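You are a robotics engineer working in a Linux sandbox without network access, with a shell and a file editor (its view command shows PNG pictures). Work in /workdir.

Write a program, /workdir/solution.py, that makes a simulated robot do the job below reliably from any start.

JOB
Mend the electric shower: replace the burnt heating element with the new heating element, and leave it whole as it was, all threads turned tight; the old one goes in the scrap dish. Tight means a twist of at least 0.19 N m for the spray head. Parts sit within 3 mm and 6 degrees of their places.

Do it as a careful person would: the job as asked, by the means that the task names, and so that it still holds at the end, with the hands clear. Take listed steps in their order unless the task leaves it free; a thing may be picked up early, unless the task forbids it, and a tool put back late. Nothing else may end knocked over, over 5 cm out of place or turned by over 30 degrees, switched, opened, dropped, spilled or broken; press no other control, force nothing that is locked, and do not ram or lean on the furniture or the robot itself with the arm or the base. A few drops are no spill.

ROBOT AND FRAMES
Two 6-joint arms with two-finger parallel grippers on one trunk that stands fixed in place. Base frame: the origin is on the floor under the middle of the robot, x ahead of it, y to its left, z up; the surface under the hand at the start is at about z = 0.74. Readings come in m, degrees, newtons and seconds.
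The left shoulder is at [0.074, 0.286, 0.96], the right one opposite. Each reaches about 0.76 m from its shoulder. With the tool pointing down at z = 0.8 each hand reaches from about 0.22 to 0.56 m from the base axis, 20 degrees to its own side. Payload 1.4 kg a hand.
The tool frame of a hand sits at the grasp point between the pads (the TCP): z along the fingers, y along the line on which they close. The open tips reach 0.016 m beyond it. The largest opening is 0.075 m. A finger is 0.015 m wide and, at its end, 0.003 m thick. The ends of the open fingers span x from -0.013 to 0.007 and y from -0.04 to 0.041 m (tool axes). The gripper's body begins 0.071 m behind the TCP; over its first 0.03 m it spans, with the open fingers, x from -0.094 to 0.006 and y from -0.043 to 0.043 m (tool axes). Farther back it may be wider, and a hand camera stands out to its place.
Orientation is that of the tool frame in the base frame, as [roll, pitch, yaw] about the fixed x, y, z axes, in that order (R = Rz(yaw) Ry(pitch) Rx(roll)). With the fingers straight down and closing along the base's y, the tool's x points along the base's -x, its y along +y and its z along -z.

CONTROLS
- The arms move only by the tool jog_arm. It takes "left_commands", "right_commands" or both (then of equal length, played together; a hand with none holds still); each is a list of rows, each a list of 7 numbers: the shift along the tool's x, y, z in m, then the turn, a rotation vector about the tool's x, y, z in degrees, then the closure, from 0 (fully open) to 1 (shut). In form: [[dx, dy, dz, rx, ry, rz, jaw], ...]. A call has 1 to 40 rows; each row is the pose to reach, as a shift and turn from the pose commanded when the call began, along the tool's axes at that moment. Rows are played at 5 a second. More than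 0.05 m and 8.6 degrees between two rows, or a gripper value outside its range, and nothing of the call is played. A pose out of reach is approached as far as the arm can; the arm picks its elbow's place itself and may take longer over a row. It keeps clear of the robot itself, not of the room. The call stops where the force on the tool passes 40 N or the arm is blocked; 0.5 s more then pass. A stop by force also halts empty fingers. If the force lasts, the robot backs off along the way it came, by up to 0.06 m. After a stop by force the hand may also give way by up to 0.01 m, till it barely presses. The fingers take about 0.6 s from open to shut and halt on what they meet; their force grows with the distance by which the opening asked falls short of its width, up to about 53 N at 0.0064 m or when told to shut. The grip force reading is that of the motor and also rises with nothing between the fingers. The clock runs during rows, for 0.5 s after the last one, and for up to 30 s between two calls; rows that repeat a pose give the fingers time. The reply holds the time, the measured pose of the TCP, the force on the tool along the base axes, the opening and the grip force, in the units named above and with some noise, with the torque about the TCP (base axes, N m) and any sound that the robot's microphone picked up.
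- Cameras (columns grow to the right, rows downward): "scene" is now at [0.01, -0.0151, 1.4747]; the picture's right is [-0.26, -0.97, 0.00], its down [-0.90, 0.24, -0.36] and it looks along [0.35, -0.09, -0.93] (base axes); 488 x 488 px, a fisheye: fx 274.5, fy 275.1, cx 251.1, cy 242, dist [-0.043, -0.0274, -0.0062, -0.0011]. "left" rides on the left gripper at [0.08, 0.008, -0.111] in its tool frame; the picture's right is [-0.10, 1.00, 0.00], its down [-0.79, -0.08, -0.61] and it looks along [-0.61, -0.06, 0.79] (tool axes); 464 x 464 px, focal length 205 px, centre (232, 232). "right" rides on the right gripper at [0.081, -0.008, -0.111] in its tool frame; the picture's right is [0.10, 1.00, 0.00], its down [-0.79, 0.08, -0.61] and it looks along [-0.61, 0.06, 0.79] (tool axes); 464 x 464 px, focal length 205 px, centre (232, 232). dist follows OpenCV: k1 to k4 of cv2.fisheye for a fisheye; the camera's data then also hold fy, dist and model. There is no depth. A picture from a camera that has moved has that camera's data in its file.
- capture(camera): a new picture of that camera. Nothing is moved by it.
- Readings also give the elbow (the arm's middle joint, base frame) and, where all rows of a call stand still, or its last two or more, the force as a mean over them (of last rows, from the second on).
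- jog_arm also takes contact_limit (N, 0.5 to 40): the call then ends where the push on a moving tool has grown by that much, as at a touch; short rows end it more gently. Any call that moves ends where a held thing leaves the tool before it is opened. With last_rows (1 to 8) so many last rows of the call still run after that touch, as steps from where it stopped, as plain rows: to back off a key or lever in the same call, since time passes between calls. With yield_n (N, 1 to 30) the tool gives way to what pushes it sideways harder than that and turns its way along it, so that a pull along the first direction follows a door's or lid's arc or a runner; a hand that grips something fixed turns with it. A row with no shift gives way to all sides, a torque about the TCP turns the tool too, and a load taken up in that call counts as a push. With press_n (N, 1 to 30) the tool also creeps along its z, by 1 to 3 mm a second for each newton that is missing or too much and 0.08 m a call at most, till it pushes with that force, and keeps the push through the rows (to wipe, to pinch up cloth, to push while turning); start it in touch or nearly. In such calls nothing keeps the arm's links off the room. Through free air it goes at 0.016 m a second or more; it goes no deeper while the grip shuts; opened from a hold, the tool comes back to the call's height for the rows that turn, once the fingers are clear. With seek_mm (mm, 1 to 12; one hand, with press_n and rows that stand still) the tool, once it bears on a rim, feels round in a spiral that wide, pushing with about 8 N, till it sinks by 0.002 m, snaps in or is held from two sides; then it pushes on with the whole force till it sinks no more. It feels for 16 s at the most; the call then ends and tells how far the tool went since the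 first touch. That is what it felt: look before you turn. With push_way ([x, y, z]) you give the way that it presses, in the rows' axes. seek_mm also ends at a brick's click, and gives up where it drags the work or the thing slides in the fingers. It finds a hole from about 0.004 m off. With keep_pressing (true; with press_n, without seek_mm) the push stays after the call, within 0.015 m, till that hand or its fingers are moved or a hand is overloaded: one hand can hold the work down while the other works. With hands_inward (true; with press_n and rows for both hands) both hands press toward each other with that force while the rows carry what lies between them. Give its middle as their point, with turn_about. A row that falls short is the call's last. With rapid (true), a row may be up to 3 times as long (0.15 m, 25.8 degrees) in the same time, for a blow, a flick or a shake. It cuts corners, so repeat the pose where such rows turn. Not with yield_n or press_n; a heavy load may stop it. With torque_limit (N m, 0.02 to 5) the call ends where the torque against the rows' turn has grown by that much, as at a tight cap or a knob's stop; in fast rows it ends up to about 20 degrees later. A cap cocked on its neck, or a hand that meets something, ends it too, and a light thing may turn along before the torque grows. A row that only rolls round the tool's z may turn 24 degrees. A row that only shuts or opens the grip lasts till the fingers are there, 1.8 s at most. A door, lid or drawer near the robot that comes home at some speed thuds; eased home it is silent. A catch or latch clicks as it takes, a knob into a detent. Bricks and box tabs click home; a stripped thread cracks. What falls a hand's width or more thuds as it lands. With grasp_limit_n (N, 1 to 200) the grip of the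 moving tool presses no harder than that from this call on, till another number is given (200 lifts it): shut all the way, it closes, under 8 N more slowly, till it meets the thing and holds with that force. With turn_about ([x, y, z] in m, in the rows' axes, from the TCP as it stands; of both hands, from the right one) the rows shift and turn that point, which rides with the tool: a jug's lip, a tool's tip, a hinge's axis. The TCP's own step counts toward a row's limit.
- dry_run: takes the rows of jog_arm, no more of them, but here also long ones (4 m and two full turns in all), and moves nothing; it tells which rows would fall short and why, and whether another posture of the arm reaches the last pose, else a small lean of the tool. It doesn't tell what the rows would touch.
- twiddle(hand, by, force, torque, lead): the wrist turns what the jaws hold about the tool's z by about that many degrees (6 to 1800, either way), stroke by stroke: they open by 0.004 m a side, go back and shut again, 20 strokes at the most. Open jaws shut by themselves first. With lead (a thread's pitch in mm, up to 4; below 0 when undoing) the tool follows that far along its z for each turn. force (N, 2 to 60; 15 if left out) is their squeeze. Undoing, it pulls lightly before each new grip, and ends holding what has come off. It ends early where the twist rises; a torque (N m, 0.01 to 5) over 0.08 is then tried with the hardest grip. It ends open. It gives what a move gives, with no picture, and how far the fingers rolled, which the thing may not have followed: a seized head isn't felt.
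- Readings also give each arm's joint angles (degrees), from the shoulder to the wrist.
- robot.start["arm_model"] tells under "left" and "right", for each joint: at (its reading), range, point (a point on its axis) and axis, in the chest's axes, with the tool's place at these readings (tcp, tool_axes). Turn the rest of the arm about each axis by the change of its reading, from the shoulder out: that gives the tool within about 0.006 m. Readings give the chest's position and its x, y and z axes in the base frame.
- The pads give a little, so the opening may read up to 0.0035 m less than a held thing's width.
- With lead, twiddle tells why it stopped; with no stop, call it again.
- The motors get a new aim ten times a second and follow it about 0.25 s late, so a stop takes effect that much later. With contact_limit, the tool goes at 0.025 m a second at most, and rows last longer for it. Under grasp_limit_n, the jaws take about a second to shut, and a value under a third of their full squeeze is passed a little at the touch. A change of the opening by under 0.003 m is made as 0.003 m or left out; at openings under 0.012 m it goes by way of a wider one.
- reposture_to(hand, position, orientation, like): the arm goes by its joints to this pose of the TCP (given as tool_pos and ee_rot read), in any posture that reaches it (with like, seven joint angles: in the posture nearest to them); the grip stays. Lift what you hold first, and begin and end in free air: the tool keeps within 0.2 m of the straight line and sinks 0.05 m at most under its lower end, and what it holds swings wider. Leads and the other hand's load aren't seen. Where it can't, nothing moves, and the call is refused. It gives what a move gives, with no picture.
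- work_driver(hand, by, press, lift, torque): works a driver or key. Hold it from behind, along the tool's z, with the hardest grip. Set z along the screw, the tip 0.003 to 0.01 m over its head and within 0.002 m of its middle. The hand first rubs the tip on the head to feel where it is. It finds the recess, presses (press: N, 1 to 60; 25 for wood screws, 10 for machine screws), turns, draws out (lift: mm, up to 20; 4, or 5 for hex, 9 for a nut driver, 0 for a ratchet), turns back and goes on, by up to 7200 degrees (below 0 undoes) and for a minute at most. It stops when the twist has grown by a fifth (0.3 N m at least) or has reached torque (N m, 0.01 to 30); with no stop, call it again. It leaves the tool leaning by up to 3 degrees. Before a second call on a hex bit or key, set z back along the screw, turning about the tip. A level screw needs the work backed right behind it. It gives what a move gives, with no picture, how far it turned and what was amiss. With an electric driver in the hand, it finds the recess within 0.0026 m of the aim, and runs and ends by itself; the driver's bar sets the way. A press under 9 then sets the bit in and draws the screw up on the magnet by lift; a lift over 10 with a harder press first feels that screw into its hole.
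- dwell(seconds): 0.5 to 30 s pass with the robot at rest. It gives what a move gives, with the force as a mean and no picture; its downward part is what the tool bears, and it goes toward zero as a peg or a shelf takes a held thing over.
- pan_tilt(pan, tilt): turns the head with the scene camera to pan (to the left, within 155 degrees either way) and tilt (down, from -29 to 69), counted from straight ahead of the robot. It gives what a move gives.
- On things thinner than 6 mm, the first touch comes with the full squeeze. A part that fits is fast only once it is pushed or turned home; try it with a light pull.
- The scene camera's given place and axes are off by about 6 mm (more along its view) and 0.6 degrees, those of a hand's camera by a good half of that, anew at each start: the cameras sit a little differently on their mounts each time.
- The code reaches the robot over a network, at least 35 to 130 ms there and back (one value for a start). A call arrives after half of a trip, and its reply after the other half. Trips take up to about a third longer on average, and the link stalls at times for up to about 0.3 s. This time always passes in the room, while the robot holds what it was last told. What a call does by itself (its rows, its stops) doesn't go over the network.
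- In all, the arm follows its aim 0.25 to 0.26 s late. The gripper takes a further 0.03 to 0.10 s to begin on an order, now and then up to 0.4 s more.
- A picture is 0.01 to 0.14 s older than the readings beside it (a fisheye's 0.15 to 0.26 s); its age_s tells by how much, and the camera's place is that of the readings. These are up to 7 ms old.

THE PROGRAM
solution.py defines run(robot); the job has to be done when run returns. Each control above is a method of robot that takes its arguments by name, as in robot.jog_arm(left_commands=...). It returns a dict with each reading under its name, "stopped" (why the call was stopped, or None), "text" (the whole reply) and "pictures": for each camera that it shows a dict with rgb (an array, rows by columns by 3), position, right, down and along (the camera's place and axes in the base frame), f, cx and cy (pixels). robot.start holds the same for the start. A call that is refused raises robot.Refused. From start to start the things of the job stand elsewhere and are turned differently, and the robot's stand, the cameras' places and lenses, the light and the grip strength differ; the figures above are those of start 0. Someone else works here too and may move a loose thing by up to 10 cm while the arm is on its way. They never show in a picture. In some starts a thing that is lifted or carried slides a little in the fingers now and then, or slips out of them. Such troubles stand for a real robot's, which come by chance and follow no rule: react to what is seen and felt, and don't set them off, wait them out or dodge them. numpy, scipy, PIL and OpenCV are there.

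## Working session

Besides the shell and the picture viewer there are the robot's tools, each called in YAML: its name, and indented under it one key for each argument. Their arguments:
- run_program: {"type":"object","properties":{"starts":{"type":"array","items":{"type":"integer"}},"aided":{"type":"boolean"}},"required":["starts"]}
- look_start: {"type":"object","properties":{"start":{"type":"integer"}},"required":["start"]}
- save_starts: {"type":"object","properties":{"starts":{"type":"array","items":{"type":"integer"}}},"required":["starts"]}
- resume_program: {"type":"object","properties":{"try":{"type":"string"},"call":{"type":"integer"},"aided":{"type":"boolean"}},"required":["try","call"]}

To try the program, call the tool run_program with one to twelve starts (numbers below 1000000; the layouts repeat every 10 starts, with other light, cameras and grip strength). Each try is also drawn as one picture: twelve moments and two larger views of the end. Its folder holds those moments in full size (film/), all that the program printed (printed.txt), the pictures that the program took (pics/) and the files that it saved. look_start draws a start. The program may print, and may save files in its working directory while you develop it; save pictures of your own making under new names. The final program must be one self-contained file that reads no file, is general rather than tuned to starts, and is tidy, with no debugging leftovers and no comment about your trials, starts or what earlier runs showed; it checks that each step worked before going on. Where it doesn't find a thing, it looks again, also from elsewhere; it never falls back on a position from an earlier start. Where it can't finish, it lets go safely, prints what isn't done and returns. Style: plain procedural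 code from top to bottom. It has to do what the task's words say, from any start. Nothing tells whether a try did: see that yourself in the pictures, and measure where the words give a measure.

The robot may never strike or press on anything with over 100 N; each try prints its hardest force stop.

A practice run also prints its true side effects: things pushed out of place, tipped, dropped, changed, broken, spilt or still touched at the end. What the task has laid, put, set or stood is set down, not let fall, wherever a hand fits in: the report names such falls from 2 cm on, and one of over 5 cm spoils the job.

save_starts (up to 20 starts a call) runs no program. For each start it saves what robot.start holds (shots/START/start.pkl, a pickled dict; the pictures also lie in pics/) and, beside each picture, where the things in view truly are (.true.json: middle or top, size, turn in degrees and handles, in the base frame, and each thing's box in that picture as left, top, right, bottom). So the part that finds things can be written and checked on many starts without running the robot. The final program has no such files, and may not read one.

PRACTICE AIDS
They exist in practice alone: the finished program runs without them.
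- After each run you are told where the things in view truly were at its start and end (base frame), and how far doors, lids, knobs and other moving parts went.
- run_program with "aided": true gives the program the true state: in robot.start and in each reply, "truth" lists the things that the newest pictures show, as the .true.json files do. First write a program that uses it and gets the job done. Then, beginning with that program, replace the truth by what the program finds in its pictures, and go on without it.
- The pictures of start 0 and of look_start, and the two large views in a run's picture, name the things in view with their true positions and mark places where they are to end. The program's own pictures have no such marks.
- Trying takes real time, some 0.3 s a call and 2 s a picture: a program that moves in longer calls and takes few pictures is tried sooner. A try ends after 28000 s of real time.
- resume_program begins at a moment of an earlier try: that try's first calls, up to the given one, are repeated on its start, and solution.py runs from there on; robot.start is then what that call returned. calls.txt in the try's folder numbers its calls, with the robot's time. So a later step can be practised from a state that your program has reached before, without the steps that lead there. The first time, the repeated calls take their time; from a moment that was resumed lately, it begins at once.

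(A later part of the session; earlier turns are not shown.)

```bash
cd /workdir && cat src/e_job.py src/dbg.py mk.py; cat tmp/x2.py
```

```text
# ---------------------------------------------------------------- the shower as a whole

WORK_PLACE, WORK_YAW = np.array([0.385, -0.035, TABLE_Z]), 105


def seat(part, above=0.0):
    return JOB['shower'] @ pose(UP * (part['seat'] + above))


def crosswise():
    """Heading of the right hand at which it stands across the pipe."""
    return bearing(JOB['shower'][:3, 0]) - 90


def prepare():
    JOB.update(fitted=[BURNT, CHAMBER, BAFFLE, HEAD], loose=0.0, places={})
    play({hand: path(hand, pointing(REST[hand], 0)) for hand in OTHER})
    JOB['robot'].pan_tilt(pan=-5, tilt=55)
    for hand in OTHER:
        calibrate_camera(hand)


def learn_arm(hand, stands, doubt):
    """Look at the shower from several stands (turn, lean, distance, height) to learn the arm's joint offsets."""
    views, known = [], JOB['shower']
    for yaw, lean, back, height in stands:
        place = JOB['shower'][:3, 3]
        way = facing(hand, place)
        move(hand, within_reach(hand, pointing(apply(upright(place, way), (-back, 0, height)), way + yaw, lean), 6))
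        T, share = search(look(hand), shower_shape(), [JOB['shower']], ANYWHERE,
                          window=24, scales=(0.88, 1.0, 1.12))
        require(share > FOUND, f'the {hand} hand does not see the shower')
        views.append((ARMS[hand]['angles'], inverse(tool(hand)) @ T))
        JOB['shower'] = calibrate_joints(hand, views, known, doubt)


def find_shower():
    JOB['shower'] = spot_shower(survey('left', 'right'))
    learn_arm('right', [(0, 10, 0.10, 0.21), (-45, 0, 0.12, 0.19), (0, 40, 0.11, 0.16), (25, 35, 0.08, 0.19)], 0.01)


def carry_shower(goal):
    """Take the closed shower by its spray head and set it down at the goal."""
    def holds(start, lean):
        return [grasp(HEAD, T @ pose(UP * HEAD['seat']), bearing(T[:3, 0]) + yaw, lean) for T in (start, goal)]

    yaws = [facing('right', T[:3, 3]) - bearing(T[:3, 0]) for T in (JOB['shower'], goal)]
    yaw = yaws[0] + wrapped(yaws[1] - yaws[0]) / 2
    leans = [lean for lean in range(5, 45, 5)
             if reachable('right', *(raised(T, rise) for T in holds(JOB['shower'], lean) for rise in (0, 0.04)))]
    require(leans, 'the shower is out of reach')
    jaws('right', OPEN)
    travel('right', raised(holds(JOB['shower'], leans[0])[0], 0.035), HIGH)
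    take, put = holds(see_shower('right'), leans[0])
    JOB.setdefault('home', upright(np.r_[JOB['shower'][:2, 3], TABLE_Z], bearing(JOB['shower'][:3, 0])))
    move('right', settle('right', raised(take, 0.022), 0.002) @ take)
    grip('right', HEAD['width'], HEAD['name'])
    move('right', raised(take, 0.025), raised(put, 0.025), step=0.015, swing=4)
    move('right', raised(put, 0.002), step=0.006)
    jaws('right', OPEN)
    move('right', raised(put, 0.04))
    JOB['shower'] = goal
    require(length(see_shower('right')[:2, 3] - goal[:2, 3]) < 0.02, 'the shower was not set down at its place')


def bring_closer():
    def suits(place):
        return reachable('right', pointing(place + UP * 0.175, facing('right', place)), margin=4)

    carry_shower(upright(free_spot(WORK_PLACE, 0.095, suits), WORK_YAW))


def learn_left_arm():
    move('right', pointing((0.30, -0.22, HIGH + 0.02), 10))
    learn_arm('left', [(0, 10, 0.13, 0.21), (-30, 15, 0.15, 0.19), (10, 40, 0.15, 0.14)], 0.001)


def watch_shower():
    """Bring the open left hand to a stand above the pipe from which its camera sees all of the shower."""
    jaws('left', OPEN)
    travel('left', JOB['shower'] @ pointing((0.135, 0, 0.125), 180, 42), HIGH - 0.04)


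def hold_pipe():
    """Steady the shower with the left hand."""
    if ARMS['left']['jaw'] == 1:
        return
    watch_shower()
    goal = see_shower('left') @ pointing(PIPE_GRIP, 180, 50)
    jaws('left', 0.055)
    move('left', settle('left', raised(goal, 0.008), 0.0015) @ goal)
    grip('left', PIPE_WIDTH, 'pipe')


# ---------------------------------------------------------------- taking it apart

PITCH, THREAD = 0.004, 0.008
TIGHT = 0.48                        # N m: well over the twist asked for, as the wrist's friction is in the reading
CLOCKWISE, ANTICLOCKWISE = -50, 40  # ends of the right hand's strokes, between which it clears the left hand


def grip_seated(part):
    """Close the right hand on a part that sits in the shower."""
    above = JOB['loose'] * (part is HEAD)
    jaws('right', opening_for(part))
    travel('right', raised(grasp(part, seat(part, above), crosswise()), 0.04), HIGH - 0.02)
    see_shower('right')
    goal = grasp(part, seat(part, above), crosswise())
    move('right', settle('right', raised(goal, 0.008)) @ goal)
    close_on('right', part, seat(part, above))


def stroke(last, lead=PITCH, push=0.0, swing=6.0, **options):
    """Turn the right hand round the spray head's axis, following its thread; returns why it stopped early."""
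    def turned():
        return wrapped(heading_of(tool('right')) - crosswise())

    def height(angle):
        return float(np.clip(loose + lead * (angle - first) / 360, 0, THREAD))

    first, loose = turned(), JOB['loose']
    angles = np.linspace(first, last, int(abs(last - first) / swing) + 2)[1:]
    goals = [grasp(HEAD, seat(HEAD, height(angle)), crosswise() + angle) for angle in angles]
    stopped = play({'right': path('right', *goals, push=UP * push, swing=swing + 1)}, **options)
    JOB['loose'] = height(turned())
    return stopped


def grip_anew(angle):
    jaws('right', OPEN)
    stroke(angle, lead=0, swing=7.0)
    grip('right', HEAD['width'], HEAD['name'])


def unscrew_head():
    grip_seated(HEAD)
    for _ in range(16):
        run_out = JOB['loose'] > THREAD - 0.0004
        stroke(ANTICLOCKWISE, push=1)
        if run_out:
            before, aim = tool('right')[2, 3], ARMS['right']['aim']
            move('right', grasp(HEAD, seat(HEAD, THREAD), crosswise() + ANTICLOCKWISE), raised(aim, 0.025), step=0.006)
            if tool('right')[2, 3] - before > 0.017:
                JOB['fitted'].remove(HEAD)
                return
            move('right', aim)
        grip_anew(CLOCKWISE)
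    raise RuntimeError('the spray head does not come off')


def pull_out(part):
    """Pull harder and harder, the left hand pushing back, until the part lets go of its seat."""
    hold_pipe()
    grip_seated(part)
    start = tool('right')[2, 3]
    for force in range(8, 52, 3):
        before, pushing = tool('right')[2, 3], ARMS['left']['push']
        paths = {hand: path(hand, ARMS[hand]['aim'], push=UP * force * share) for hand, share in (('right', 1.0), ('left', -0.7))}
        if 'short' in JOB['robot'].dry_run(**rows('left', paths['left']))['text']:
            ARMS['left']['push'] = pushing
            del paths['left']
        play(paths)
        if 'pop' in JOB['reply']['text'] or tool('right')[2, 3] - before > 0.012:
            break
    else:
        raise RuntimeError(f'the {part["name"]} does not come out')
    free = raised(ARMS['right']['aim'], max(0.055, tool('right')[2, 3] - start))
    play({'right': path('right', free), 'left': path('left', raised(ARMS['left']['aim'], 0.008))})
    JOB['fitted'].remove(part)
    watch_shower()


def put_aside(part):
    """Stand a part that has come off on the table; if it has slipped from the fingers, see where it is."""
    if holder_of(part) is None:
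        fetch(part)
    park()


def take_off_head():
    if HEAD in JOB['fitted']:
        hold_pipe()
        unscrew_head()
    put_aside(HEAD)


def take_off_baffle():
    if BAFFLE in JOB['fitted']:
        grip_seated(BAFFLE)
        JOB['fitted'].remove(BAFFLE)
    put_aside(BAFFLE)


def take_off_chamber():
    if CHAMBER in JOB['fitted']:
        pull_out(CHAMBER)
    put_aside(CHAMBER)


def laid_at(hand, place):
    """Pose, as flat as the hand can make it, in which the held element touches down to lie at a place."""
    held, way = ARMS[hand]['held'], facing(hand, place)
    for lean in sorted(range(0, 51, 5), key=lambda lean: abs((pointing(place, way, lean) @ held)[2, 2]))[:4]:
        T = pointing(place, way, lean) @ held
        T = pose(place - 0.02 * unit(T[:3, 2] * (1, 1, 0)) + UP * (T[2, 3] - lowest(BURNT, T)), T[:3, :3])
        if reachable(hand, T @ inverse(held), raised(T, 0.04) @ inverse(held), margin=4):
            return T
    return None


def lay(hand, place):
    T = laid_at(hand, place)
    require(T is not None, 'the place for the burnt element is out of reach')
    carry(hand, raised(T, 0.04))
    goal = T @ inverse(ARMS[hand]['held'])
    move(hand, goal, step=0.01)
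    let_go(hand)
    move(hand, raised(goal @ pose((0, 0, -0.03)), 0.02), within_reach(hand, raised(goal @ pose((0, 0, -0.03)), 0.06)))
    return see_loose(hand, BURNT, ways_to_rest(BURNT, place)[1:10], window=22)


def scrap():
    """Lay the burnt element in the dish; if that is too far for the hand that has it, the other one takes over."""
    if holder_of(BURNT) is None:
        pick_up(BURNT)
    hand = holder_of(BURNT)
    survey(OTHER[hand])
    require('dish' in JOB, 'the dish is not to be seen')
    if laid_at(hand, JOB['dish']) is None:
        def suits(place):
            return nearer_hand(place) != hand and abs(place[1] - 0.03) > 0.03 and laid_at(hand, place) is not None

        JOB['places'][BURNT['name']] = lay(hand, free_spot(MEETING, 0.06, suits, [(place, 0.08) for place, _, _ in obstacles()]))
        rest(hand)
        pick_up(BURNT)
        hand = holder_of(BURNT)
    for _ in range(3):
        dish, way = JOB['dish'], facing(hand, JOB['dish'])
        carry(hand, within_reach(hand, pointing(apply(upright(dish, way), (-0.03, 0, 0.115)), way, 40)) @ ARMS[hand]['held'])
        cam = look(hand)
        see_held(hand, BURNT, cam)
        if see_dish(with_colours(cam)) and length(JOB['dish'] - dish) < 0.03:
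            break
    T = lay(hand, JOB['dish'])
    require(length(apply(T, UP * BURNT['height'] / 2)[:2] - JOB['dish'][:2]) < 0.05, 'the burnt element is not in the dish')
    rest(hand)


# ---------------------------------------------------------------- putting it together

def see_both(hand, eye):
    """Pose of the held part as against its seat, and the line of sight to it."""
    part, cam = ARMS[hand]['part'], look(eye)
    if eye == hand:
        see_shower(eye, cam, placed(part['shape'], tool(hand) @ ARMS[hand]['held']))
    behind = placed(shower_shape(), JOB['shower'])
    T = inverse(seat(part)) @ (see_held(hand, part, cam, behind) if eye == hand else see_offered(eye, hand, cam, behind))
    return T, unit(T[:3, 3] - apply(inverse(seat(part)), cam['at'][:3, 3]))


def set_in(hand, eye):
    """Lower the held part onto its seat with a light push, aiming anew after each miss, until it sinks in."""
    arm = ARMS[hand]
    part, entry = arm['part'], arm['part']['entry']
    yaw = wrapped(facing(hand, JOB['shower'][:3, 3]) - heading_of(seat(part) @ inverse(arm['held'])))
    spin = turn('z', 180 * round(yaw / 180) if part is NEW else yaw * (abs(yaw) > 40))
    carry(hand, seat(part, entry + 0.01) @ spin)
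    T, _ = see_both(hand, eye)
    goal = seat(part, entry) @ spin @ inverse(seat(part) @ T) @ tool(hand)
    goal = settle(hand, raised(goal, 0.005), 0.0007) @ goal
    rim, JOB['heard'] = entry - 0.003, ''
    for attempt in range(12):
        move(hand, raised(goal, 0.008), raised(goal, 0.002), step=0.004)
        move(hand, raised(goal, -0.006), push=-3 * UP, step=0.004)
        T, sight = see_both(hand, eye)
        say('   set_in', part['name'], attempt, fmt(T @ inverse(spin)), 'sight', sight * 100)
        if T[2, 3] < rim - 0.003 or 'snap' in JOB['heard']:
            return
        rim = max(rim, T[2, 3])
        miss = (T[:3, 3] + sight * (T[2, 3] - entry)) * (1, 1, 0)
        say('   miss', miss * 1000)
        miss += 0.0003 * attempt * (attempt > 2) * apply(turn('z', 137 * attempt), (1, 0, 0))
        goal = pose(-0.7 * seat(part)[:3, :3] @ miss) @ goal
    raise RuntimeError(f'the {part["name"]} does not go into its seat')


def push_home(hand):
    """Push the part harder and harder until it snaps in."""
    part = ARMS[hand]['part']
    for force in range(8, 48, 5):
        if 'snap' in JOB['heard']:
            break
        move(hand, ARMS[hand]['aim'], push=-force * UP)
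    move(hand, raised(ARMS[hand]['aim'], 0.002))
    require('snap' in JOB['heard'], f'the {part["name"]} does not snap in')


def leave_seated(hand):
    JOB['fitted'].append(ARMS[hand]['part'])
    let_go(hand)
    move(hand, raised(ARMS[hand]['aim'], 0.045))
    see_shower(hand)


def fit_part(part):
    """Put a loose part into its seat in the shower."""
    if part in JOB['fitted']:
        return
    hand = fetch(part)
    rest(OTHER[hand])
    if part is NEW:
        measure_pins(hand)
    if part is HEAD:
        watch_shower()
        see_shower('left')
        JOB['loose'] = THREAD
    set_in(hand, 'left' if part is HEAD else hand)
    if part in (NEW, CHAMBER):
        push_home(hand)
    leave_seated(hand)


def twist_tight():
    """Turn on in small steps until the spray head resists with the full twist; tells whether it does."""
    for angle in np.arange(wrapped(heading_of(tool('right')) - crosswise()) - 2, CLOCKWISE - 8, -2):
        stroke(angle, push=-2)
        if JOB['reply']['right_torque'][2] > TIGHT:
            return True
    return False


def screw_on_head():
    hold_pipe()
    grip_seated(HEAD)
    for _ in range(14):
        stopped = stroke(CLOCKWISE, push=-2, swing=6 if JOB['loose'] > 0.0015 else 3, torque_limit=0.25)
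        if (stopped or JOB['reply']['right_torque'][2] > 0.25) and twist_tight():
            break
        grip_anew(ANTICLOCKWISE)
    else:
        raise RuntimeError('the spray head does not get tight')
    say('   loose', JOB['loose'] * 1000)
    require(JOB['loose'] < 0.002, 'the spray head has jammed on its thread')
    let_go('right')
    move('right', raised(ARMS['right']['aim'], 0.04))
    watch_shower()


def put_back():
    """Return the shower to where it stood, or as near as there is room."""
    home = JOB['home']

    def suits(place):
        pipe = place[:2] + 0.1 * home[:2, 0]
        return np.linalg.norm(JOB['clutter'] - pipe, axis=1).min(initial=1) > 0.025

    survey('left', 'right')
    carry_shower(pose(free_spot(home[:3, 3], 0.07, suits), home[:3, :3]))


# ---------------------------------------------------------------- the job

STEPS = [('set up the cameras', prepare),
         ('find the shower', find_shower),
         ('bring the shower closer', bring_closer),
         ('learn the left arm', learn_left_arm),
         ('take off the spray head', take_off_head),
         ('take off the baffle plate', take_off_baffle),
         ('take off the heating chamber', take_off_chamber),
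         ('pull out the burnt element', partial(pull_out, BURNT)),
         ('lay the burnt element in the dish', scrap),
         ('fit the new element', partial(fit_part, NEW)),
         ('fit the heating chamber', partial(fit_part, CHAMBER)),
         ('fit the baffle plate', partial(fit_part, BAFFLE)),
         ('put on the spray head', partial(fit_part, HEAD)),
         ('screw the spray head tight', screw_on_head),
         ('put the shower back', put_back),
         ('take the hands away', partial(rest, 'left', 'right'))]


def get_clear():
    """After trouble: keep what is truly held, let go of the rest and lift the hands."""
    for hand in ('right', 'left'):
        arm = ARMS[hand]
        move(hand, arm['aim'])
        if arm['part'] is None or arm['part'] in JOB['fitted'] or abs(arm['width'] - arm['part']['width']) > 0.006:
            arm['part'] = None
            jaws(hand, OPEN)
        if arm['aim'][2, 3] < HIGH - 0.05:
            move(hand, within_reach(hand, raised(arm['aim'], HIGH - 0.04 - arm['aim'][2, 3])), step=0.015)


def run(robot):
    set_up(robot)
    for name, step in STEPS:
        for attempt in range(3):
            try:
                if attempt:
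                    get_clear()
                step()
                break
            except (RuntimeError, robot.Refused) as trouble:
                print(f'Trouble with the step "{name}": {trouble}')
                say('TROUBLE', name, trouble)
        else:
            return


# ================================================================ debugging (not part of the final program)
import pickle, base64, traceback, inspect
np.set_printoptions(precision=1, suppress=True, linewidth=200)
DBG = dict(calls=0, motion=0, n=0, log=open('log.txt', 'w'), truth=None, step='')
def say(*a): print(*a, file=DBG['log'], flush=True)
class Proxy:
    def __init__(s, r): s.r = r; s.start = r.start; s.Refused = r.Refused
    def __getattr__(s, k):
        def f(*a, **kw):
            out = getattr(s.r, k)(*a, **kw); DBG['calls'] += 1
            if k != 'capture' and k != 'dry_run': DBG['motion'] = DBG['calls']
            if out.get('truth'): DBG['truth'] = out['truth']
            if k == 'dry_run': say('  dry', out['text'][:200].replace('\n', ' '))
            if k not in ('capture', 'pan_tilt', 'dry_run'):
                ex = [l for l in out['text'].split('\n') if not l.startswith(('time:', 'left_', 'right_', 'chest', 'head pan', 'left joints allow', 'right joints allow'))]
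                hs = [h for h in OTHER if h + '_commands' in kw] or [kw.get('hand', 'right')]
                for h in hs:
                    rd = pose(out[h + '_tool_pos']) @ turn('xyz', out[h + '_ee_rot']); g = gap(ARMS[h]['sent'], rd)
                    say(f"  #{DBG['calls']} t{out['time']:.0f} {who()} {h[0]} n{len(kw.get(h + '_commands', []))} p{np.array(out[h + '_tool_pos']) * 1000} lag{g[:3] * 1000}{np.degrees(g[3:])} F{out[h + '_wrist_force']} T{out[h + '_torque']} w{out[h + '_width']}", ' '.join(ex))
            return out
        return f
def who(): return '/'.join([f.function for f in inspect.stack(0)[2:8] if f.function not in ('play', 'move', 'run', 'f', '<lambda>', '<genexpr>', '<listcomp>', 'logged', '<module>') and f.filename == __file__][:3][::-1])
def fmt(T): return f"{T[:3, 3] * 1000} yaw{bearing(T[:3, 0]):.1f} tilt{np.degrees(T[:2, 2])}"
def truths():
    return ' | '.join(f"{t['name'][:9]} {t['centre']} y{t['yaw']} t{t['tilt']} {t['foot_top_z']}" for t in DBG['truth'] or [] if 'centre' in t and t['name'] not in ('leaflet', 'kitchen light switch'))
def shot(cam, shape, T, share, behind, tag):
    DBG['n'] += 1
    uv = outline(cam, placed(shape, T), behind)[1]
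    if len(uv) < 2: uv = np.array([[0., 0], [464, 464]])
    c = (uv.min(0) + uv.max(0)) / 2; h = max(45, (uv.max(0) - uv.min(0)).max() / 2 + 12); sc = 340 / 2 / h; box = c - h
    im = cv2.warpAffine(np.clip(cam['image'][:, :, ::-1] - 12, 0, 255).astype(np.uint8), np.array([[sc, 0, -box[0] * sc], [0, sc, -box[1] * sc]]), (340, 340), flags=cv2.INTER_CUBIC)
    for u in (uv - box) * sc: cv2.circle(im, tuple(int(round(x * 8)) for x in u), 7, (255, 0, 255), -1, cv2.LINE_AA, 3)
    if 'table' not in cam: im = np.ascontiguousarray(im[::-1, ::-1])
    cv2.putText(im, f"{DBG['n']} {tag[-34:]} {share:.2f}", (2, 12), 0, 0.42, (0, 255, 255), 1)
    cv2.imwrite(f"v{DBG['n']:03d}.jpg", im)
    pickle.dump(dict(pic=cam['data'], at=cam['at'], f=cam['f'], centre=cam['centre'], hidden=cv2.imencode('.png', cam['hidden'])[1], shape=shape, behind=behind, T=T, truth=DBG['truth'], tag=tag, tools={h: tool(h) for h in OTHER}), open(f"v{DBG['n']:03d}.pkl", 'wb'))
    say(f"v{DBG['n']} {tag} share {share:.2f} {fmt(T)}")
def wrap_fit(f):
    def logged(cam, shape, guess, spread, behind=(), **kw):
        DBG['depth'] = DBG.get('depth', 0) + 1
        try: T, share = f(cam, shape, guess, spread, behind, **kw)
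        finally: DBG['depth'] -= 1
        if not DBG['depth']: shot(cam, shape, T, share, behind, who())
        return T, share
    return logged
fit, search = wrap_fit(fit), wrap_fit(search)
def checkpoint(name):
    state = dict(job={k: v for k, v in JOB.items() if k not in ('robot', 'reply')}, arms=ARMS, call=DBG['motion'], n=DBG['n'])
    state['job']['fitted'] = [p['name'] for p in JOB.get('fitted', [])]
    state['arms'] = {h: dict(a, part=a['part'] and a['part']['name']) for h, a in ARMS.items()}
    pickle.dump(state, open(f'state_{name}.pkl', 'wb')); say(f"== {name} call {DBG['motion']} t={JOB['reply']['time']}", truths())
def restore(robot, blob):
    s = pickle.loads(base64.b64decode(blob)); JOB.update(s['job']); ARMS.update(s['arms']); JOB['robot'] = robot; JOB.setdefault('loose', 0.0); JOB.setdefault('heard', '')
    JOB['fitted'] = [p for n in JOB['fitted'] for p in (HEAD, BAFFLE, CHAMBER, BURNT, NEW) if p['name'] == n]
    for a in ARMS.values(): a['part'] = next((p for p in (HEAD, BAFFLE, CHAMBER, BURNT, NEW) if p['name'] == a.get('part')), None)
    DBG['calls'] = DBG['motion'] = s['call']; take_readings(robot.start)
def peek():
    JOB['robot'].capture(camera='scene'); say('   truth:', truths())
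def wrap_step(k, f):
    def logged():
        DBG['tries'] = DBG.get('tries', []) + [k]; checkpoint(k if DBG['tries'].count(k) == 1 else f"{k}r{DBG['tries'].count(k)}"); f()
    return logged
real_run, real_set_up = run, set_up
def run(robot):
    global STEPS, set_up, FIRST, BLOB
    robot = Proxy(robot)
    if BLOB:
        now = np.radians(robot.start['right_joint angles'] + robot.start['left_joint angles'])[[0, 1, 3, 4, 5, 6, 7, 8, 10, 11, 12, 13]]
        FIRST, BLOB = min(BLOB, key=lambda b: length(np.concatenate([pickle.loads(base64.b64decode(b[1]))['arms'][h]['angles'] for h in ('right', 'left')]) - now))
    STEPS = [(n, wrap_step(k, f)) for k, (n, f) in enumerate(STEPS)][FIRST:LAST]
    if BLOB: set_up = lambda r: restore(r, BLOB)
    try:
        real_run(robot); checkpoint('end')
        if 'experiment' in globals(): experiment()
    except Exception:
        traceback.print_exc(limit=-4); say(traceback.format_exc())
    for h in OTHER: say(h, 'offset', np.degrees(ARMS[h]['offset']), 'mount', gap(MOUNT[h], ARMS[h]['mount'])[:3] * 1000)
import sys, base64, pickle, glob, os
# usage: mk.py final | mk.py [last=N] [from=022_start0:9,022_start1:9] [first=K] [exp=file]
os.chdir('/workdir')
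a = dict(x.split('=') for x in sys.argv[1:] if '=' in x)
src = ''.join(open(f).read() for f in sorted(glob.glob('src/[a-z]_*.py')))
if 'final' not in sys.argv:
    blobs = []
    for x in a['from'].split(',') if 'from' in a else []:
        run, k = x.split(':'); raw = open(f'runs/{run}/state_{k}.pkl', 'rb').read()
        blobs.append((int(a.get('first', k if k.isdigit() else 99)), base64.b64encode(raw).decode()))
        print('resume', run, 'call', pickle.loads(raw)['call'])
    src += f"\n\nFIRST, LAST, BLOB = 0, {a.get('last', None)}, {blobs!r}\n" + open('src/dbg.py').read()
    if 'exp' in a: src += '\n' + open(a['exp']).read()
else:
    src = ''.join(l for l in src.splitlines(True) if not l.lstrip().startswith(('say(', 'shot(')))
compile(src, 'solution.py', 'exec'); open('solution.py', 'w').write(src)
def hold_pipe2(x, depth):
    watch_shower()
    goal = see_shower('left') @ pointing((x, 0, 0.0276), 180, 50) @ pose((0.004, 0, depth))
    jaws('left', 0.055)
    move('left', settle('left', raised(goal, 0.012), 0.0015) @ goal)
    grip('left', PIPE_WIDTH, 'pipe')
def pull2(part, deeper, H, share):
    jaws('right', opening_for(part))
    travel('right', raised(grasp(part, seat(part), crosswise()), 0.04), HIGH - 0.02)
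    see_shower('right')
    goal = grasp(part, seat(part), crosswise())
    move('right', settle('right', raised(goal, 0.008)) @ raised(goal, -deeper), step=0.01)
    close_on('right', part, seat(part))
    JOB['robot'].capture(camera='right')
    out = JOB['shower'][:3, 0]
    for force in range(8, 56, 4):
        before, pushing = tool('right')[2, 3], ARMS['left']['push']
        paths = {'right': path('right', ARMS['right']['aim'], push=force * (UP - H * out)), 'left': path('left', ARMS['left']['aim'], push=force * (-share * UP + H * out))}
        if 'short' in JOB['robot'].dry_run(**rows('left', paths['left']))['text']:
            ARMS['left']['push'] = pushing
            del paths['left']
        play(paths)
        if 'pop' in JOB['reply']['text']: break
        peek()
    free = raised(ARMS['right']['aim'], 0.06)
    play({'right': path('right', free), 'left': path('left', raised(ARMS['left']['aim'], 0.008))})
    peek()
def experiment():
    hold_pipe2(0.070, 0.012)
    pull2(JOB["fitted"][-1], 0.012 if JOB["fitted"][-1] is BURNT else 0.008, 0.3, 0.7)
```

```bash
cd /workdir && cat lib.py ed.py lg.sh pl.sh vs.py | head -120; ls runs | tail -30; ls shots
```

```text
import glob, pickle, sys
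def say(*a): pass
def shot(*a): pass
exec(''.join(open(f).read() for f in sorted(glob.glob('/workdir/src/[a-z]_*.py'))))
np.set_printoptions(precision=1, suppress=True, linewidth=200)
def load(run, n):
    d = pickle.load(open(glob.glob(f'/workdir/runs/{run}*/v{n:03d}.pkl')[0], 'rb'))
    cam = dict(at=d['at'], f=d['f'], centre=d['centre'], data=d['pic'], hidden=cv2.imdecode(d['hidden'], 0),
               image=cv2.GaussianBlur(d['pic']['rgb'].astype(np.float32), (0, 0), 0.6) + 12)
    return cam, d
def crop(img, c, h, size=340):
    sc = size / 2 / h
    return cv2.warpAffine(img, np.array([[sc, 0, -(c[0] - h) * sc], [0, sc, -(c[1] - h) * sc]]), (size, size), flags=cv2.INTER_CUBIC)
def overlay(cam, shape, T, behind=(), h=None, text=''):
    uv = outline(cam, placed(shape, T), behind)[1]
    c = (uv.min(0) + uv.max(0)) / 2; h = h or max(35, (uv.max(0) - uv.min(0)).max() / 2 + 12)
    im = crop(np.clip(cam['image'][:, :, ::-1] - 12, 0, 255).astype(np.uint8), c, h)
    for u in (uv - c + h) * 170 / h: cv2.circle(im, tuple(int(round(x * 8)) for x in u), 7, (255, 0, 255), -1, cv2.LINE_AA, 3)
    im = np.ascontiguousarray(im[::-1, ::-1]); cv2.putText(im, text, (2, 12), 0, 0.42, (0, 255, 255), 1)
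    return im
def sheet(ims, cols=4):
    ims = list(ims)
    while len(ims) % cols: ims.append(ims[0] * 0)
    cv2.imwrite('/workdir/tmp/m.png', np.vstack([np.hstack(ims[i:i + cols]) for i in range(0, len(ims), cols)]))
import re
def sub(f, a, b):
    f = '/workdir/src/' + f; s = open(f).read(); assert s.count(a) == 1, (f, a, s.count(a)); open(f, 'w').write(s.replace(a, b))
def put(f, name, text):
    """replace the top-level function name by text ('' deletes it)"""
    f = '/workdir/src/' + f; s = open(f).read()
    m = re.search(r'^def ' + name + r'\(.*?(?=^\S|\Z)', s, re.S | re.M); assert m, name
    tail = s[m.end():]
    open(f, 'w').write(s[:m.start()] + (text.strip('\n') + ('\n\n\n' if tail else '\n') if text else '') + tail)
#!/bin/bash
# usage: lg.sh run [grep pattern] [width]
grep -E "${2:-.}" runs/$1*/log.txt | cut -c1-${3:-190}
#!/bin/bash
grep -E "pull2 |pull_out |truth|dry row|grip/jaws|Error" runs/$1*/log.txt | grep -v "dry every" | sed -E 's/experiment\///; s/\| (baffle|spray|scrap|card|new h|leaf)[^|]*//g; s/#[0-9]+ t[0-9]+//; s/the commanded.*//' | cut -c1-${2:-175}
import sys, glob, cv2, numpy as np
# usage: vs.py run [1-5,9 | -3 (last three)] [run2 sel ...]
fs = []
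for r, sel in zip(sys.argv[1::2], sys.argv[2::2]):
    for run in sorted(glob.glob(f'/workdir/runs/{r}*')):
        all_ = sorted(glob.glob(run + '/v*.jpg'))
        if sel == 'all': fs += all_
        elif sel[0] == '-': fs += all_[int(sel):]
        else:
            want = [k for x in sel.split(',') for k in (range(int(x.split('-')[0]), int(x.split('-')[-1]) + 1))]
            fs += [f for f in all_ if int(f[-7:-4]) in want]
ims = [cv2.imread(f) for f in fs]; cols = len(ims) if len(ims) < 4 else 3 if len(ims) in (5, 6, 9) else 4 if len(ims) <= 16 else 6
while len(ims) % cols: ims.append(ims[0] * 0)
im = np.vstack([np.hstack(ims[i:i + cols]) for i in range(0, len(ims), cols)])
if cols == 6: im = cv2.resize(im, None, fx=0.72, fy=0.72, interpolation=cv2.INTER_AREA)
cv2.imwrite('/workdir/tmp/m.png', im)
020_start6
021_start0
021_start1
021_start6
022_start0
022_start1
022_start6
023_start0
024_start1
025_start0
026_start1
027_start1
028_start1
029_start1
030_start1
031_start1
032_start0
032_start1
032_start2
032_start3
032_start4
032_start5
032_start6
032_start7
032_start8
032_start9
033_start3
034_start4
035_start7
036_start1
0
1
10
11
12
13
14
15
16
17
18
19
2
3
4
5
6
7
8
9
```

View /workdir/start0/pics/000_scene.png

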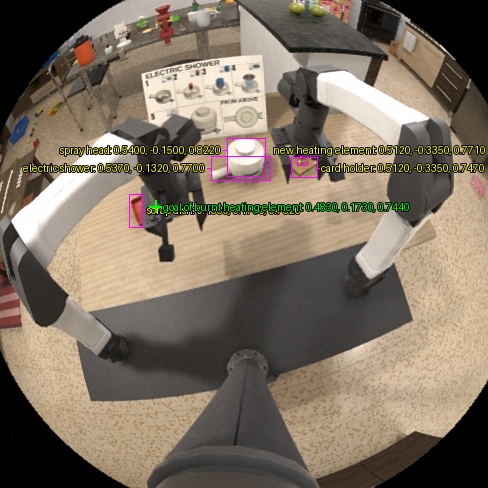

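```bash
cd /workdir && grep -hE "TROUBLE" runs/032_start*/log.txt -H | cut -c1-220; grep -E "stopped" runs/032_start*/log.txt | grep -v TROUBLE | sed -E 's/^runs.032_//' | cut -c1-420 | head -20
```

```text
runs/032_start0/log.txt:TROUBLE take off the spray head a move was stopped: stopped in row 17 (right hand): the held thing left the tool; the commanded pose is now the measured one
runs/032_start1/log.txt:TROUBLE take off the heating chamber a move was stopped: stopped in row 2 (left hand): the force on the tool passed its limit at 46 N (the readings are from after the stop); the commanded pose is 
runs/032_start1/log.txt:TROUBLE fit the new element the fingers missed the new element
runs/032_start1/log.txt:TROUBLE fit the new element the fingers missed the new element
runs/032_start1/log.txt:TROUBLE fit the new element the fingers missed the new element
runs/032_start2/log.txt:TROUBLE lay the burnt element in the dish the burnt element is not where it was
runs/032_start2/log.txt:TROUBLE lay the burnt element in the dish the burnt element is not to be found
runs/032_start2/log.txt:TROUBLE lay the burnt element in the dish the burnt element is not to be found
runs/032_start3/log.txt:TROUBLE pull out the burnt element a move was stopped: stopped in row 1 (right hand): the held thing left the tool; the commanded pose is now the measured one
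runs/032_start3/log.txt:TROUBLE pull out the burnt element a move was stopped: stopped in row 2 (right hand): the held thing left the tool; the commanded pose is now the measured one
runs/032_start3/log.txt:TROUBLE pull out the burnt element the left hand does not see the shower where it was
runs/032_start4/log.txt:TROUBLE pull out the burnt element a move was stopped: stopped in row 2 (right hand): the held thing left the tool; the commanded pose is now the measured one
runs/032_start4/log.txt:TROUBLE pull out the burnt element a move was stopped: stopped in row 2 (right hand): the held thing left the tool; the commanded pose is now the measured one
runs/032_start4/log.txt:TROUBLE pull out the burnt element a move was stopped: stopped in row 2 (right hand): the held thing left the tool; the commanded pose is now the measured one
runs/032_start5/log.txt:TROUBLE lay the burnt element in the dish the burnt element is not where it was
runs/032_start5/log.txt:TROUBLE lay the burnt element in the dish the burnt element is not where it was
runs/032_start5/log.txt:TROUBLE lay the burnt element in the dish the burnt element is not to be found
runs/032_start6/log.txt:TROUBLE fit the new element a place is out of reach of the right hand
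runs/032_start6/log.txt:TROUBLE fit the new element the fingers missed the new element
runs/032_start6/log.txt:TROUBLE fit the heating chamber a move was stopped: out of reach
runs/032_start6/log.txt:TROUBLE fit the baffle plate the baffle plate is not where it was
runs/032_start6/log.txt:TROUBLE fit the baffle plate a move was stopped: out of reach
runs/032_start6/log.txt:TROUBLE fit the baffle plate a move was stopped: out of reach
runs/032_start7/log.txt:TROUBLE take off the spray head a move was stopped: stopped in row 5 (right hand): the held thing left the tool; the commanded pose is now the measured one
runs/032_start7/log.txt:TROUBLE pull out the burnt element a move was stopped: stopped in row 2 (right hand): the held thing left the tool; the commanded pose is now the measured one
runs/032_start7/log.txt:TROUBLE fit the new element the right hand does not see the shower where it was
runs/032_start7/log.txt:TROUBLE fit the new element the right hand does not see the shower where it was
runs/032_start7/log.txt:TROUBLE fit the new element the right hand does not see the shower where it was
runs/032_start8/log.txt:TROUBLE fit the new element a place is out of reach of the right hand
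runs/032_start8/log.txt:TROUBLE fit the heating chamber a move was stopped: out of reach
runs/032_start8/log.txt:TROUBLE put on the spray head the spray head does not go into its seat
runs/032_start8/log.txt:TROUBLE put on the spray head the left hand does not see the shower where it was
runs/032_start8/log.txt:TROUBLE put on the spray head the left hand does not see the shower where it was
runs/032_start9/log.txt:TROUBLE fit the new element the new element is not to be found
runs/032_start9/log.txt:TROUBLE fit the new element the new element is not to be found
runs/032_start9/log.txt:TROUBLE fit the new element the new element is not to be found
start0/log.txt:  #89 t160 park/set_down/carry r n19 p[ 277.2 -255.4  877.2] lag[-0.6  0.7 48.5][ 0.  -0.1  0.2] F[-1.0, 0.4, 0.1] T[0.04, 0.0, -0.01] w0.0 heard: thud stopped in row 17 (right hand): the held thing left the tool; the commanded pose is now the measured one
start0/log.txt:  #348 t522 screw_on_head/stroke r n30 p[369.3 -39.2 857.9] lag[0.4 0.3 2.9][-1.1  1.4 49.3] F[-1.5, 0.4, -0.5] T[-0.12, -0.16, -0.08] w0.057 stopped in row 15 (right hand): the torque grew by the amount asked; the commanded pose is now the measured one
start1/log.txt:  #135 t204 take_off_chamber/pull_out l n2 p[373.7  50.8 761.5] lag[ 95.9 -74.7  70.5][-18.9 -20.7  -3.3] F[-0.6, -1.3, 0.5] T[-0.16, -0.18, -0.06] w0.0264 heard: pop stops so far: 1, the hardest at 46 N stopped in row 2 (left hand): the force on the tool passed its limit at 46 N (the readings are from after the stop); the commanded pose is now the measured one
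start1/log.txt:  #135 t204 take_off_chamber/pull_out r n2 p[416.  -16.9 861.6] lag[-10.3 -22.1 -60.5][-9.   4.9 -1.4] F[-0.1, -1.2, 0.9] T[0.02, 0.03, 0.0] w0.0492 heard: pop stops so far: 1, the hardest at 46 N stopped in row 2 (left hand): the force on the tool passed its limit at 46 N (the readings are from after the stop); the commanded pose is now the measured one
start3/log.txt:  #180 t250 pull_out l n14 p[343.6  49.  754. ] lag[  0.9   1.2 -14.6][ 0.8 -0.   1.4] F[-1.4, 0.7, 2.2] T[-0.08, -0.14, 0.03] w0.0262 stopped in row 1 (right hand): the held thing left the tool; the commanded pose is now the measured one
start3/log.txt:  #180 t250 pull_out r n14 p[409.9 -14.  905.6] lag[31.7 27.6 33.5][  8.8 -10.    0.1] F[0.5, 0.0, -0.3] T[0.0, 0.0, 0.0] w0.0 stopped in row 1 (right hand): the held thing left the tool; the commanded pose is now the measured one
start3/log.txt:  #224 t288 pull_out r n2 p[406.3 -21.  906.9] lag[ -8.7  -1.8 -10. ][-0.8  2.4  0.1] F[0.0, -0.3, 0.5] T[0.03, 0.03, 0.03] w0.0 stopped in row 2 (right hand): the held thing left the tool; the commanded pose is now the measured one
start4/log.txt:  #175 t246 pull_out l n2 p[344.6  50.6 772. ] lag[ 89.2 -71.1  67. ][-17.2 -19.7  -2.5] F[0.0, -0.6, -0.4] T[0.1, 0.0, -0.06] w0.0264 stopped in row 2 (right hand): the held thing left the tool; the commanded pose is now the measured one
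start4/log.txt:  #175 t246 pull_out r n2 p[414.4  -1.3 919.6] lag[-5.   2.   2.3][0.5 0.6 0.4] F[0.6, 0.9, -0.4] T[0.0, -0.01, 0.0] w0.0 stopped in row 2 (right hand): the held thing left the tool; the commanded pose is now the measured one
start4/log.txt:  #215 t280 pull_out l n2 p[345.   51.9 772.7] lag[ 86.1 -68.2  66.1][-16.5 -19.2  -2.2] F[1.0, 0.4, 0.3] T[0.12, 0.01, 0.0] w0.0264 stopped in row 2 (right hand): the held thing left the tool; the commanded pose is now the measured one
start4/log.txt:  #215 t280 pull_out r n2 p[423.3   2.8 923.3] lag[-0.4  1.5  2.8][ 0.3 -0.1  0. ] F[-0.1, 1.2, -0.2] T[0.03, 0.02, 0.02] w0.0 stopped in row 2 (right hand): the held thing left the tool; the commanded pose is now the measured one
start4/log.txt:  #257 t315 pull_out l n2 p[343.4  51.  773. ] lag[ 98.9 -79.1  71.2][-19.1 -22.3  -2.6] F[0.8, 2.1, 1.2] T[0.01, -0.08, 0.04] w0.0265 stopped in row 2 (right hand): the held thing left the tool; the commanded pose is now the measured one
start4/log.txt:  #257 t315 pull_out r n2 p[423.6   6.8 931.5] lag[-2.2  0.9  0.3][ 0.6  0.7 -0. ] F[0.7, -0.3, 0.3] T[0.04, 0.02, -0.02] w0.0 stopped in row 2 (right hand): the held thing left the tool; the commanded pose is now the measured one
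start7/log.txt:  #96 t168 take_off_head/unscrew_head r n6 p[374.  -53.1 886.4] lag[ -7.4 -11.   -7.1][-2.   2.1 -1.4] F[0.4, -0.4, -0.8] T[-0.03, 0.01, -0.02] w0.0 stopped in row 5 (right hand): the held thing left the tool; the commanded pose is now the measured one
start7/log.txt:  #204 t284 pull_out l n2 p[338.7  64.6 749.7] lag[ 94.  -64.6  54.9][-14.6 -19.    2.5] F[0.7, 1.0, 1.7] T[-0.08, -0.05, 0.05] w0.0262 stopped in row 2 (right hand): the held thing left the tool; the commanded pose is now the measured one
start7/log.txt:  #204 t284 pull_out r n2 p[410.2  -3.1 905.6] lag[-3.9 -1.4 -3.3][-0.1  0.8  0.2] F[0.1, 0.5, -0.7] T[0.0, 0.0, 0.01] w0.0 stopped in row 2 (right hand): the held thing left the tool; the commanded pose is now the measured one
```

```bash
cd /workdir && ./lg.sh 032_start0 "^==" 60; cat shots/0/*/*scene*.true.json 2>/dev/null | head -c 1800 || ls shots/0
```

```text
== 0 call 0 t=0.0 
== 1 call 9 t=8.8 electric  [0.537, -0.132, 0.77] y-80.0 t0 
== 2 call 18 t=22.8 electric  [0.537, -0.132, 0.77] y-80.0 t
== 3 call 29 t=38.3 electric  [0.382, -0.029, 0.77] y-75.0 t
== 4 call 36 t=49.9 electric  [0.382, -0.029, 0.77] y-75.0 t
== 4r2 call 94 t=166.3 electric  [0.383, -0.029, 0.77] y-75.
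== 5 call 113 t=188.0 electric  [0.383, -0.029, 0.77] y-75.0
== 6 call 124 t=205.2 electric  [0.383, -0.03, 0.77] y-75.0 
== 7 call 158 t=245.7 electric  [0.375, -0.028, 0.77] y-68.0
== 8 call 185 t=273.2 electric  [0.364, -0.024, 0.77] y-65.0
== 9 call 195 t=289.4 electric  [0.364, -0.024, 0.77] y-65.0
== 10 call 232 t=341.0 electric  [0.364, -0.025, 0.77] y-64.
== 11 call 254 t=366.9 electric  [0.364, -0.027, 0.77] y-64.
== 12 call 274 t=393.5 electric  [0.364, -0.027, 0.77] y-64.
== 13 call 301 t=426.9 electric  [0.364, -0.027, 0.77] y-64.
== 14 call 360 t=533.2 electric  [0.362, -0.028, 0.77] y-65.
== 15 call 373 t=555.4 electric  [0.529, -0.133, 0.77] y-80.
== end call 375 t=559.5 electric  [0.529, -0.133, 0.77] y-80
{"time_s": 0.0, "things": [{"name": "electric shower", "centre": [0.537, -0.132, 0.77], "size": [0.194, 0.112, 0.06], "yaw": -80.0, "tilt": 0, "foot_top_z": [0.74, 0.8], "box": [211, 156, 270, 180]}, {"name": "new heating element", "centre": [0.512, -0.335, 0.771], "size": [0.025, 0.025, 0.049], "yaw": -67.0, "tilt": 0, "foot_top_z": [0.747, 0.796], "box": [297, 157, 307, 165]}, {"name": "spray head", "centre": [0.54, -0.15, 0.822], "size": [0.116, 0.116, 0.072], "yaw": -80.0, "tilt": 0, "foot_top_z": [0.786, 0.858], "box": [227, 138, 265, 176]}, {"name": "scrap dish", "top": [0.483, 0.173, 0.744], "size": [0.12, 0.09], "yaw": -76.0}, {"name": "card holder", "centre": [0.512, -0.335, 0.747], "size": [0.08, 0.07, 0.014], "yaw": -67.0, "tilt": 0, "foot_top_z": [0.74, 0.754], "box": [291, 157, 317, 177]}, {"name": "scrap dish", "centre": [0.483, 0.173, 0.752], "size": [0.13, 0.1, 0.025], "yaw": -76.0, "tilt": 0, "foot_top_z": [0.74, 0.765], "box": [129, 194, 143, 227]}]}
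```

```bash
cd /workdir && for s in 0 6 8; do echo start $s; grep -E "set_in [a-z]+ |miss " runs/032_start$s/log.txt | grep -vE "#" | cut -c1-130 | head -48; done
```

```text
start 0
   set_in new element 0 [ 0.2 -0.1 -0.6] yaw2.0 tilt[-2.  -5.9] sight [-18.7 -44.4 -87.6]
   set_in heating chamber 0 [ 0.4  0.3 -0.6] yaw-0.1 tilt[-0.1 -0. ] sight [  3.5 -57.3 -81.9]
   set_in baffle plate 0 [-0.2  0.4 -1.3] yaw0.1 tilt[ 0.  -0.3] sight [  4.1 -63.1 -77.5]
   set_in spray head 0 [ 0.1  0.1 14.6] yaw-0.0 tilt[-0.  -0.1] sight [-93.5   2.2 -35.4]
   miss [-0.5  0.1  0. ]
   set_in spray head 1 [ 0.9 -0.4  8.7] yaw-0.0 tilt[-0.2 -0.8] sight [-92.8   2.  -37.2]
start 6
   set_in new element 0 [-1.1  0.5 -1.6] yaw-0.0 tilt[-0.2 -0.1] sight [-58.5  12.1 -80.2]
   set_in heating chamber 0 [-1.8  0.5  4.4] yaw-0.1 tilt[-0.  -0.1] sight [ 24.6 -53.6 -80.8]
   miss [-2.2  1.4  0. ]
   set_in heating chamber 1 [-0.7 -1.8  4.3] yaw-0.1 tilt[-0.3 -0.1] sight [ 24.5 -53.9 -80.6]
   miss [-1.1 -0.9  0. ]
   set_in heating chamber 2 [ 0.5  0.3 -0.5] yaw0.3 tilt[ 0.2 -0.2] sight [ 24.5 -53.4 -80.9]
start 8
   set_in new element 0 [0.1 0.3 1.3] yaw0.1 tilt[1.1 0. ] sight [-58.7  -8.  -80.5]
   miss [3.4 0.8 0. ]
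   set_in new element 1 [-1.4  0.3  8. ] yaw0.1 tilt[ 1.1 -0.1] sight [-59.   -8.  -80.3]
   miss [-2.   0.2  0. ]
   set_in new element 2 [0.2 0.6 7.8] yaw0.0 tilt[0.8 0.1] sight [-58.8  -8.  -80.5]
   miss [-0.3  0.5  0. ]
   set_in new element 3 [0.2 0.6 7.8] yaw0.1 tilt[0.6 0.1] sight [-58.7  -8.  -80.6]
   miss [-0.3  0.6  0. ]
   set_in new element 4 [-0.4  0.3  8.4] yaw-0.1 tilt[ 0.8 -0.4] sight [-58.9  -7.5 -80.5]
   miss [-1.2  0.2  0. ]
   set_in new element 5 [0.7 0.3 2.2] yaw-0.1 tilt[ 1.2 -0.1] sight [-58.8  -7.6 -80.6]
   set_in heating chamber 0 [ 0.2  0.8 -0.1] yaw-0.1 tilt[-0.6 -0.4] sight [ 22.  -52.2 -82.4]
   set_in baffle plate 0 [0.1 1.8 5.2] yaw-0.0 tilt[-0.2 -0.4] sight [  3.  -62.8 -77.8]
   miss [0.1 2.3 0. ]
   set_in baffle plate 1 [0.5 0.2 2.1] yaw0.0 tilt[-0.4 -0.3] sight [  3.1 -62.7 -77.8]
   set_in spray head 0 [ 1.8  0.3 10.3] yaw0.1 tilt[-0.3 -0.2] sight [-92.8   2.8 -37.2]
   miss [5.2 0.2 0. ]
   set_in spray head 1 [-1.2  0.2 10.5] yaw-0.1 tilt[-0.4  0.2] sight [-92.9   2.8 -36.8]
   miss [2.1 0.1 0. ]
   set_in spray head 2 [-1.7 -0.1 10.7] yaw-0.0 tilt[-0.9  0.4] sight [-93.    2.7 -36.7]
   miss [ 1.4 -0.2  0. ]
   set_in spray head 3 [-1.   0.2 11.4] yaw-0.0 tilt[-0.8  1. ] sight [-93.    2.8 -36.6]
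   miss [1.4 0.1 0. ]
   set_in spray head 4 [-2.7  0.  10.8] yaw-0.0 tilt[-0.9  0.4] sight [-93.    2.7 -36.6]
   miss [ 0.3 -0.1  0. ]
   set_in spray head 5 [-2.4  0.1 11. ] yaw0.1 tilt[-0.8  0.2] sight [-93.    2.7 -36.5]
   miss [0.4 0.  0. ]
   set_in spray head 6 [-3.5  0.2 11.2] yaw0.1 tilt[-1.   0.4] sight [-93.1   2.7 -36.4]
   miss [-0.9  0.1  0. ]
   set_in spray head 7 [-5.2  1.1 15.3] yaw0.1 tilt[-1.4 -0. ] sight [-93.6   3.1 -35. ]
   miss [-6.4  1.2  0. ]
   set_in spray head 8 [-1.5 -0.6 16.4] yaw0.3 tilt[-0.8  0.3] sight [-93.6   2.5 -35.1]
   miss [-3.8 -0.6  0. ]
   set_in spray head 9 [-1.7 -1.1 16.2] yaw0.2 tilt[-0.7  0.4] sight [-93.6   2.3 -35.1]
   miss [-3.8 -1.1  0. ]
   set_in spray head 10 [ 2.6 -1.1 16.3] yaw0.1 tilt[-0.7  0.3] sight [-93.4   2.4 -35.5]
   miss [ 0.5 -1.   0. ]
   set_in spray head 11 [ 1.3  1.5 16.1] yaw0.1 tilt[-0.5  0.2] sight [-93.5   3.2 -35.4]
   miss [-0.7  1.5  0. ]
```

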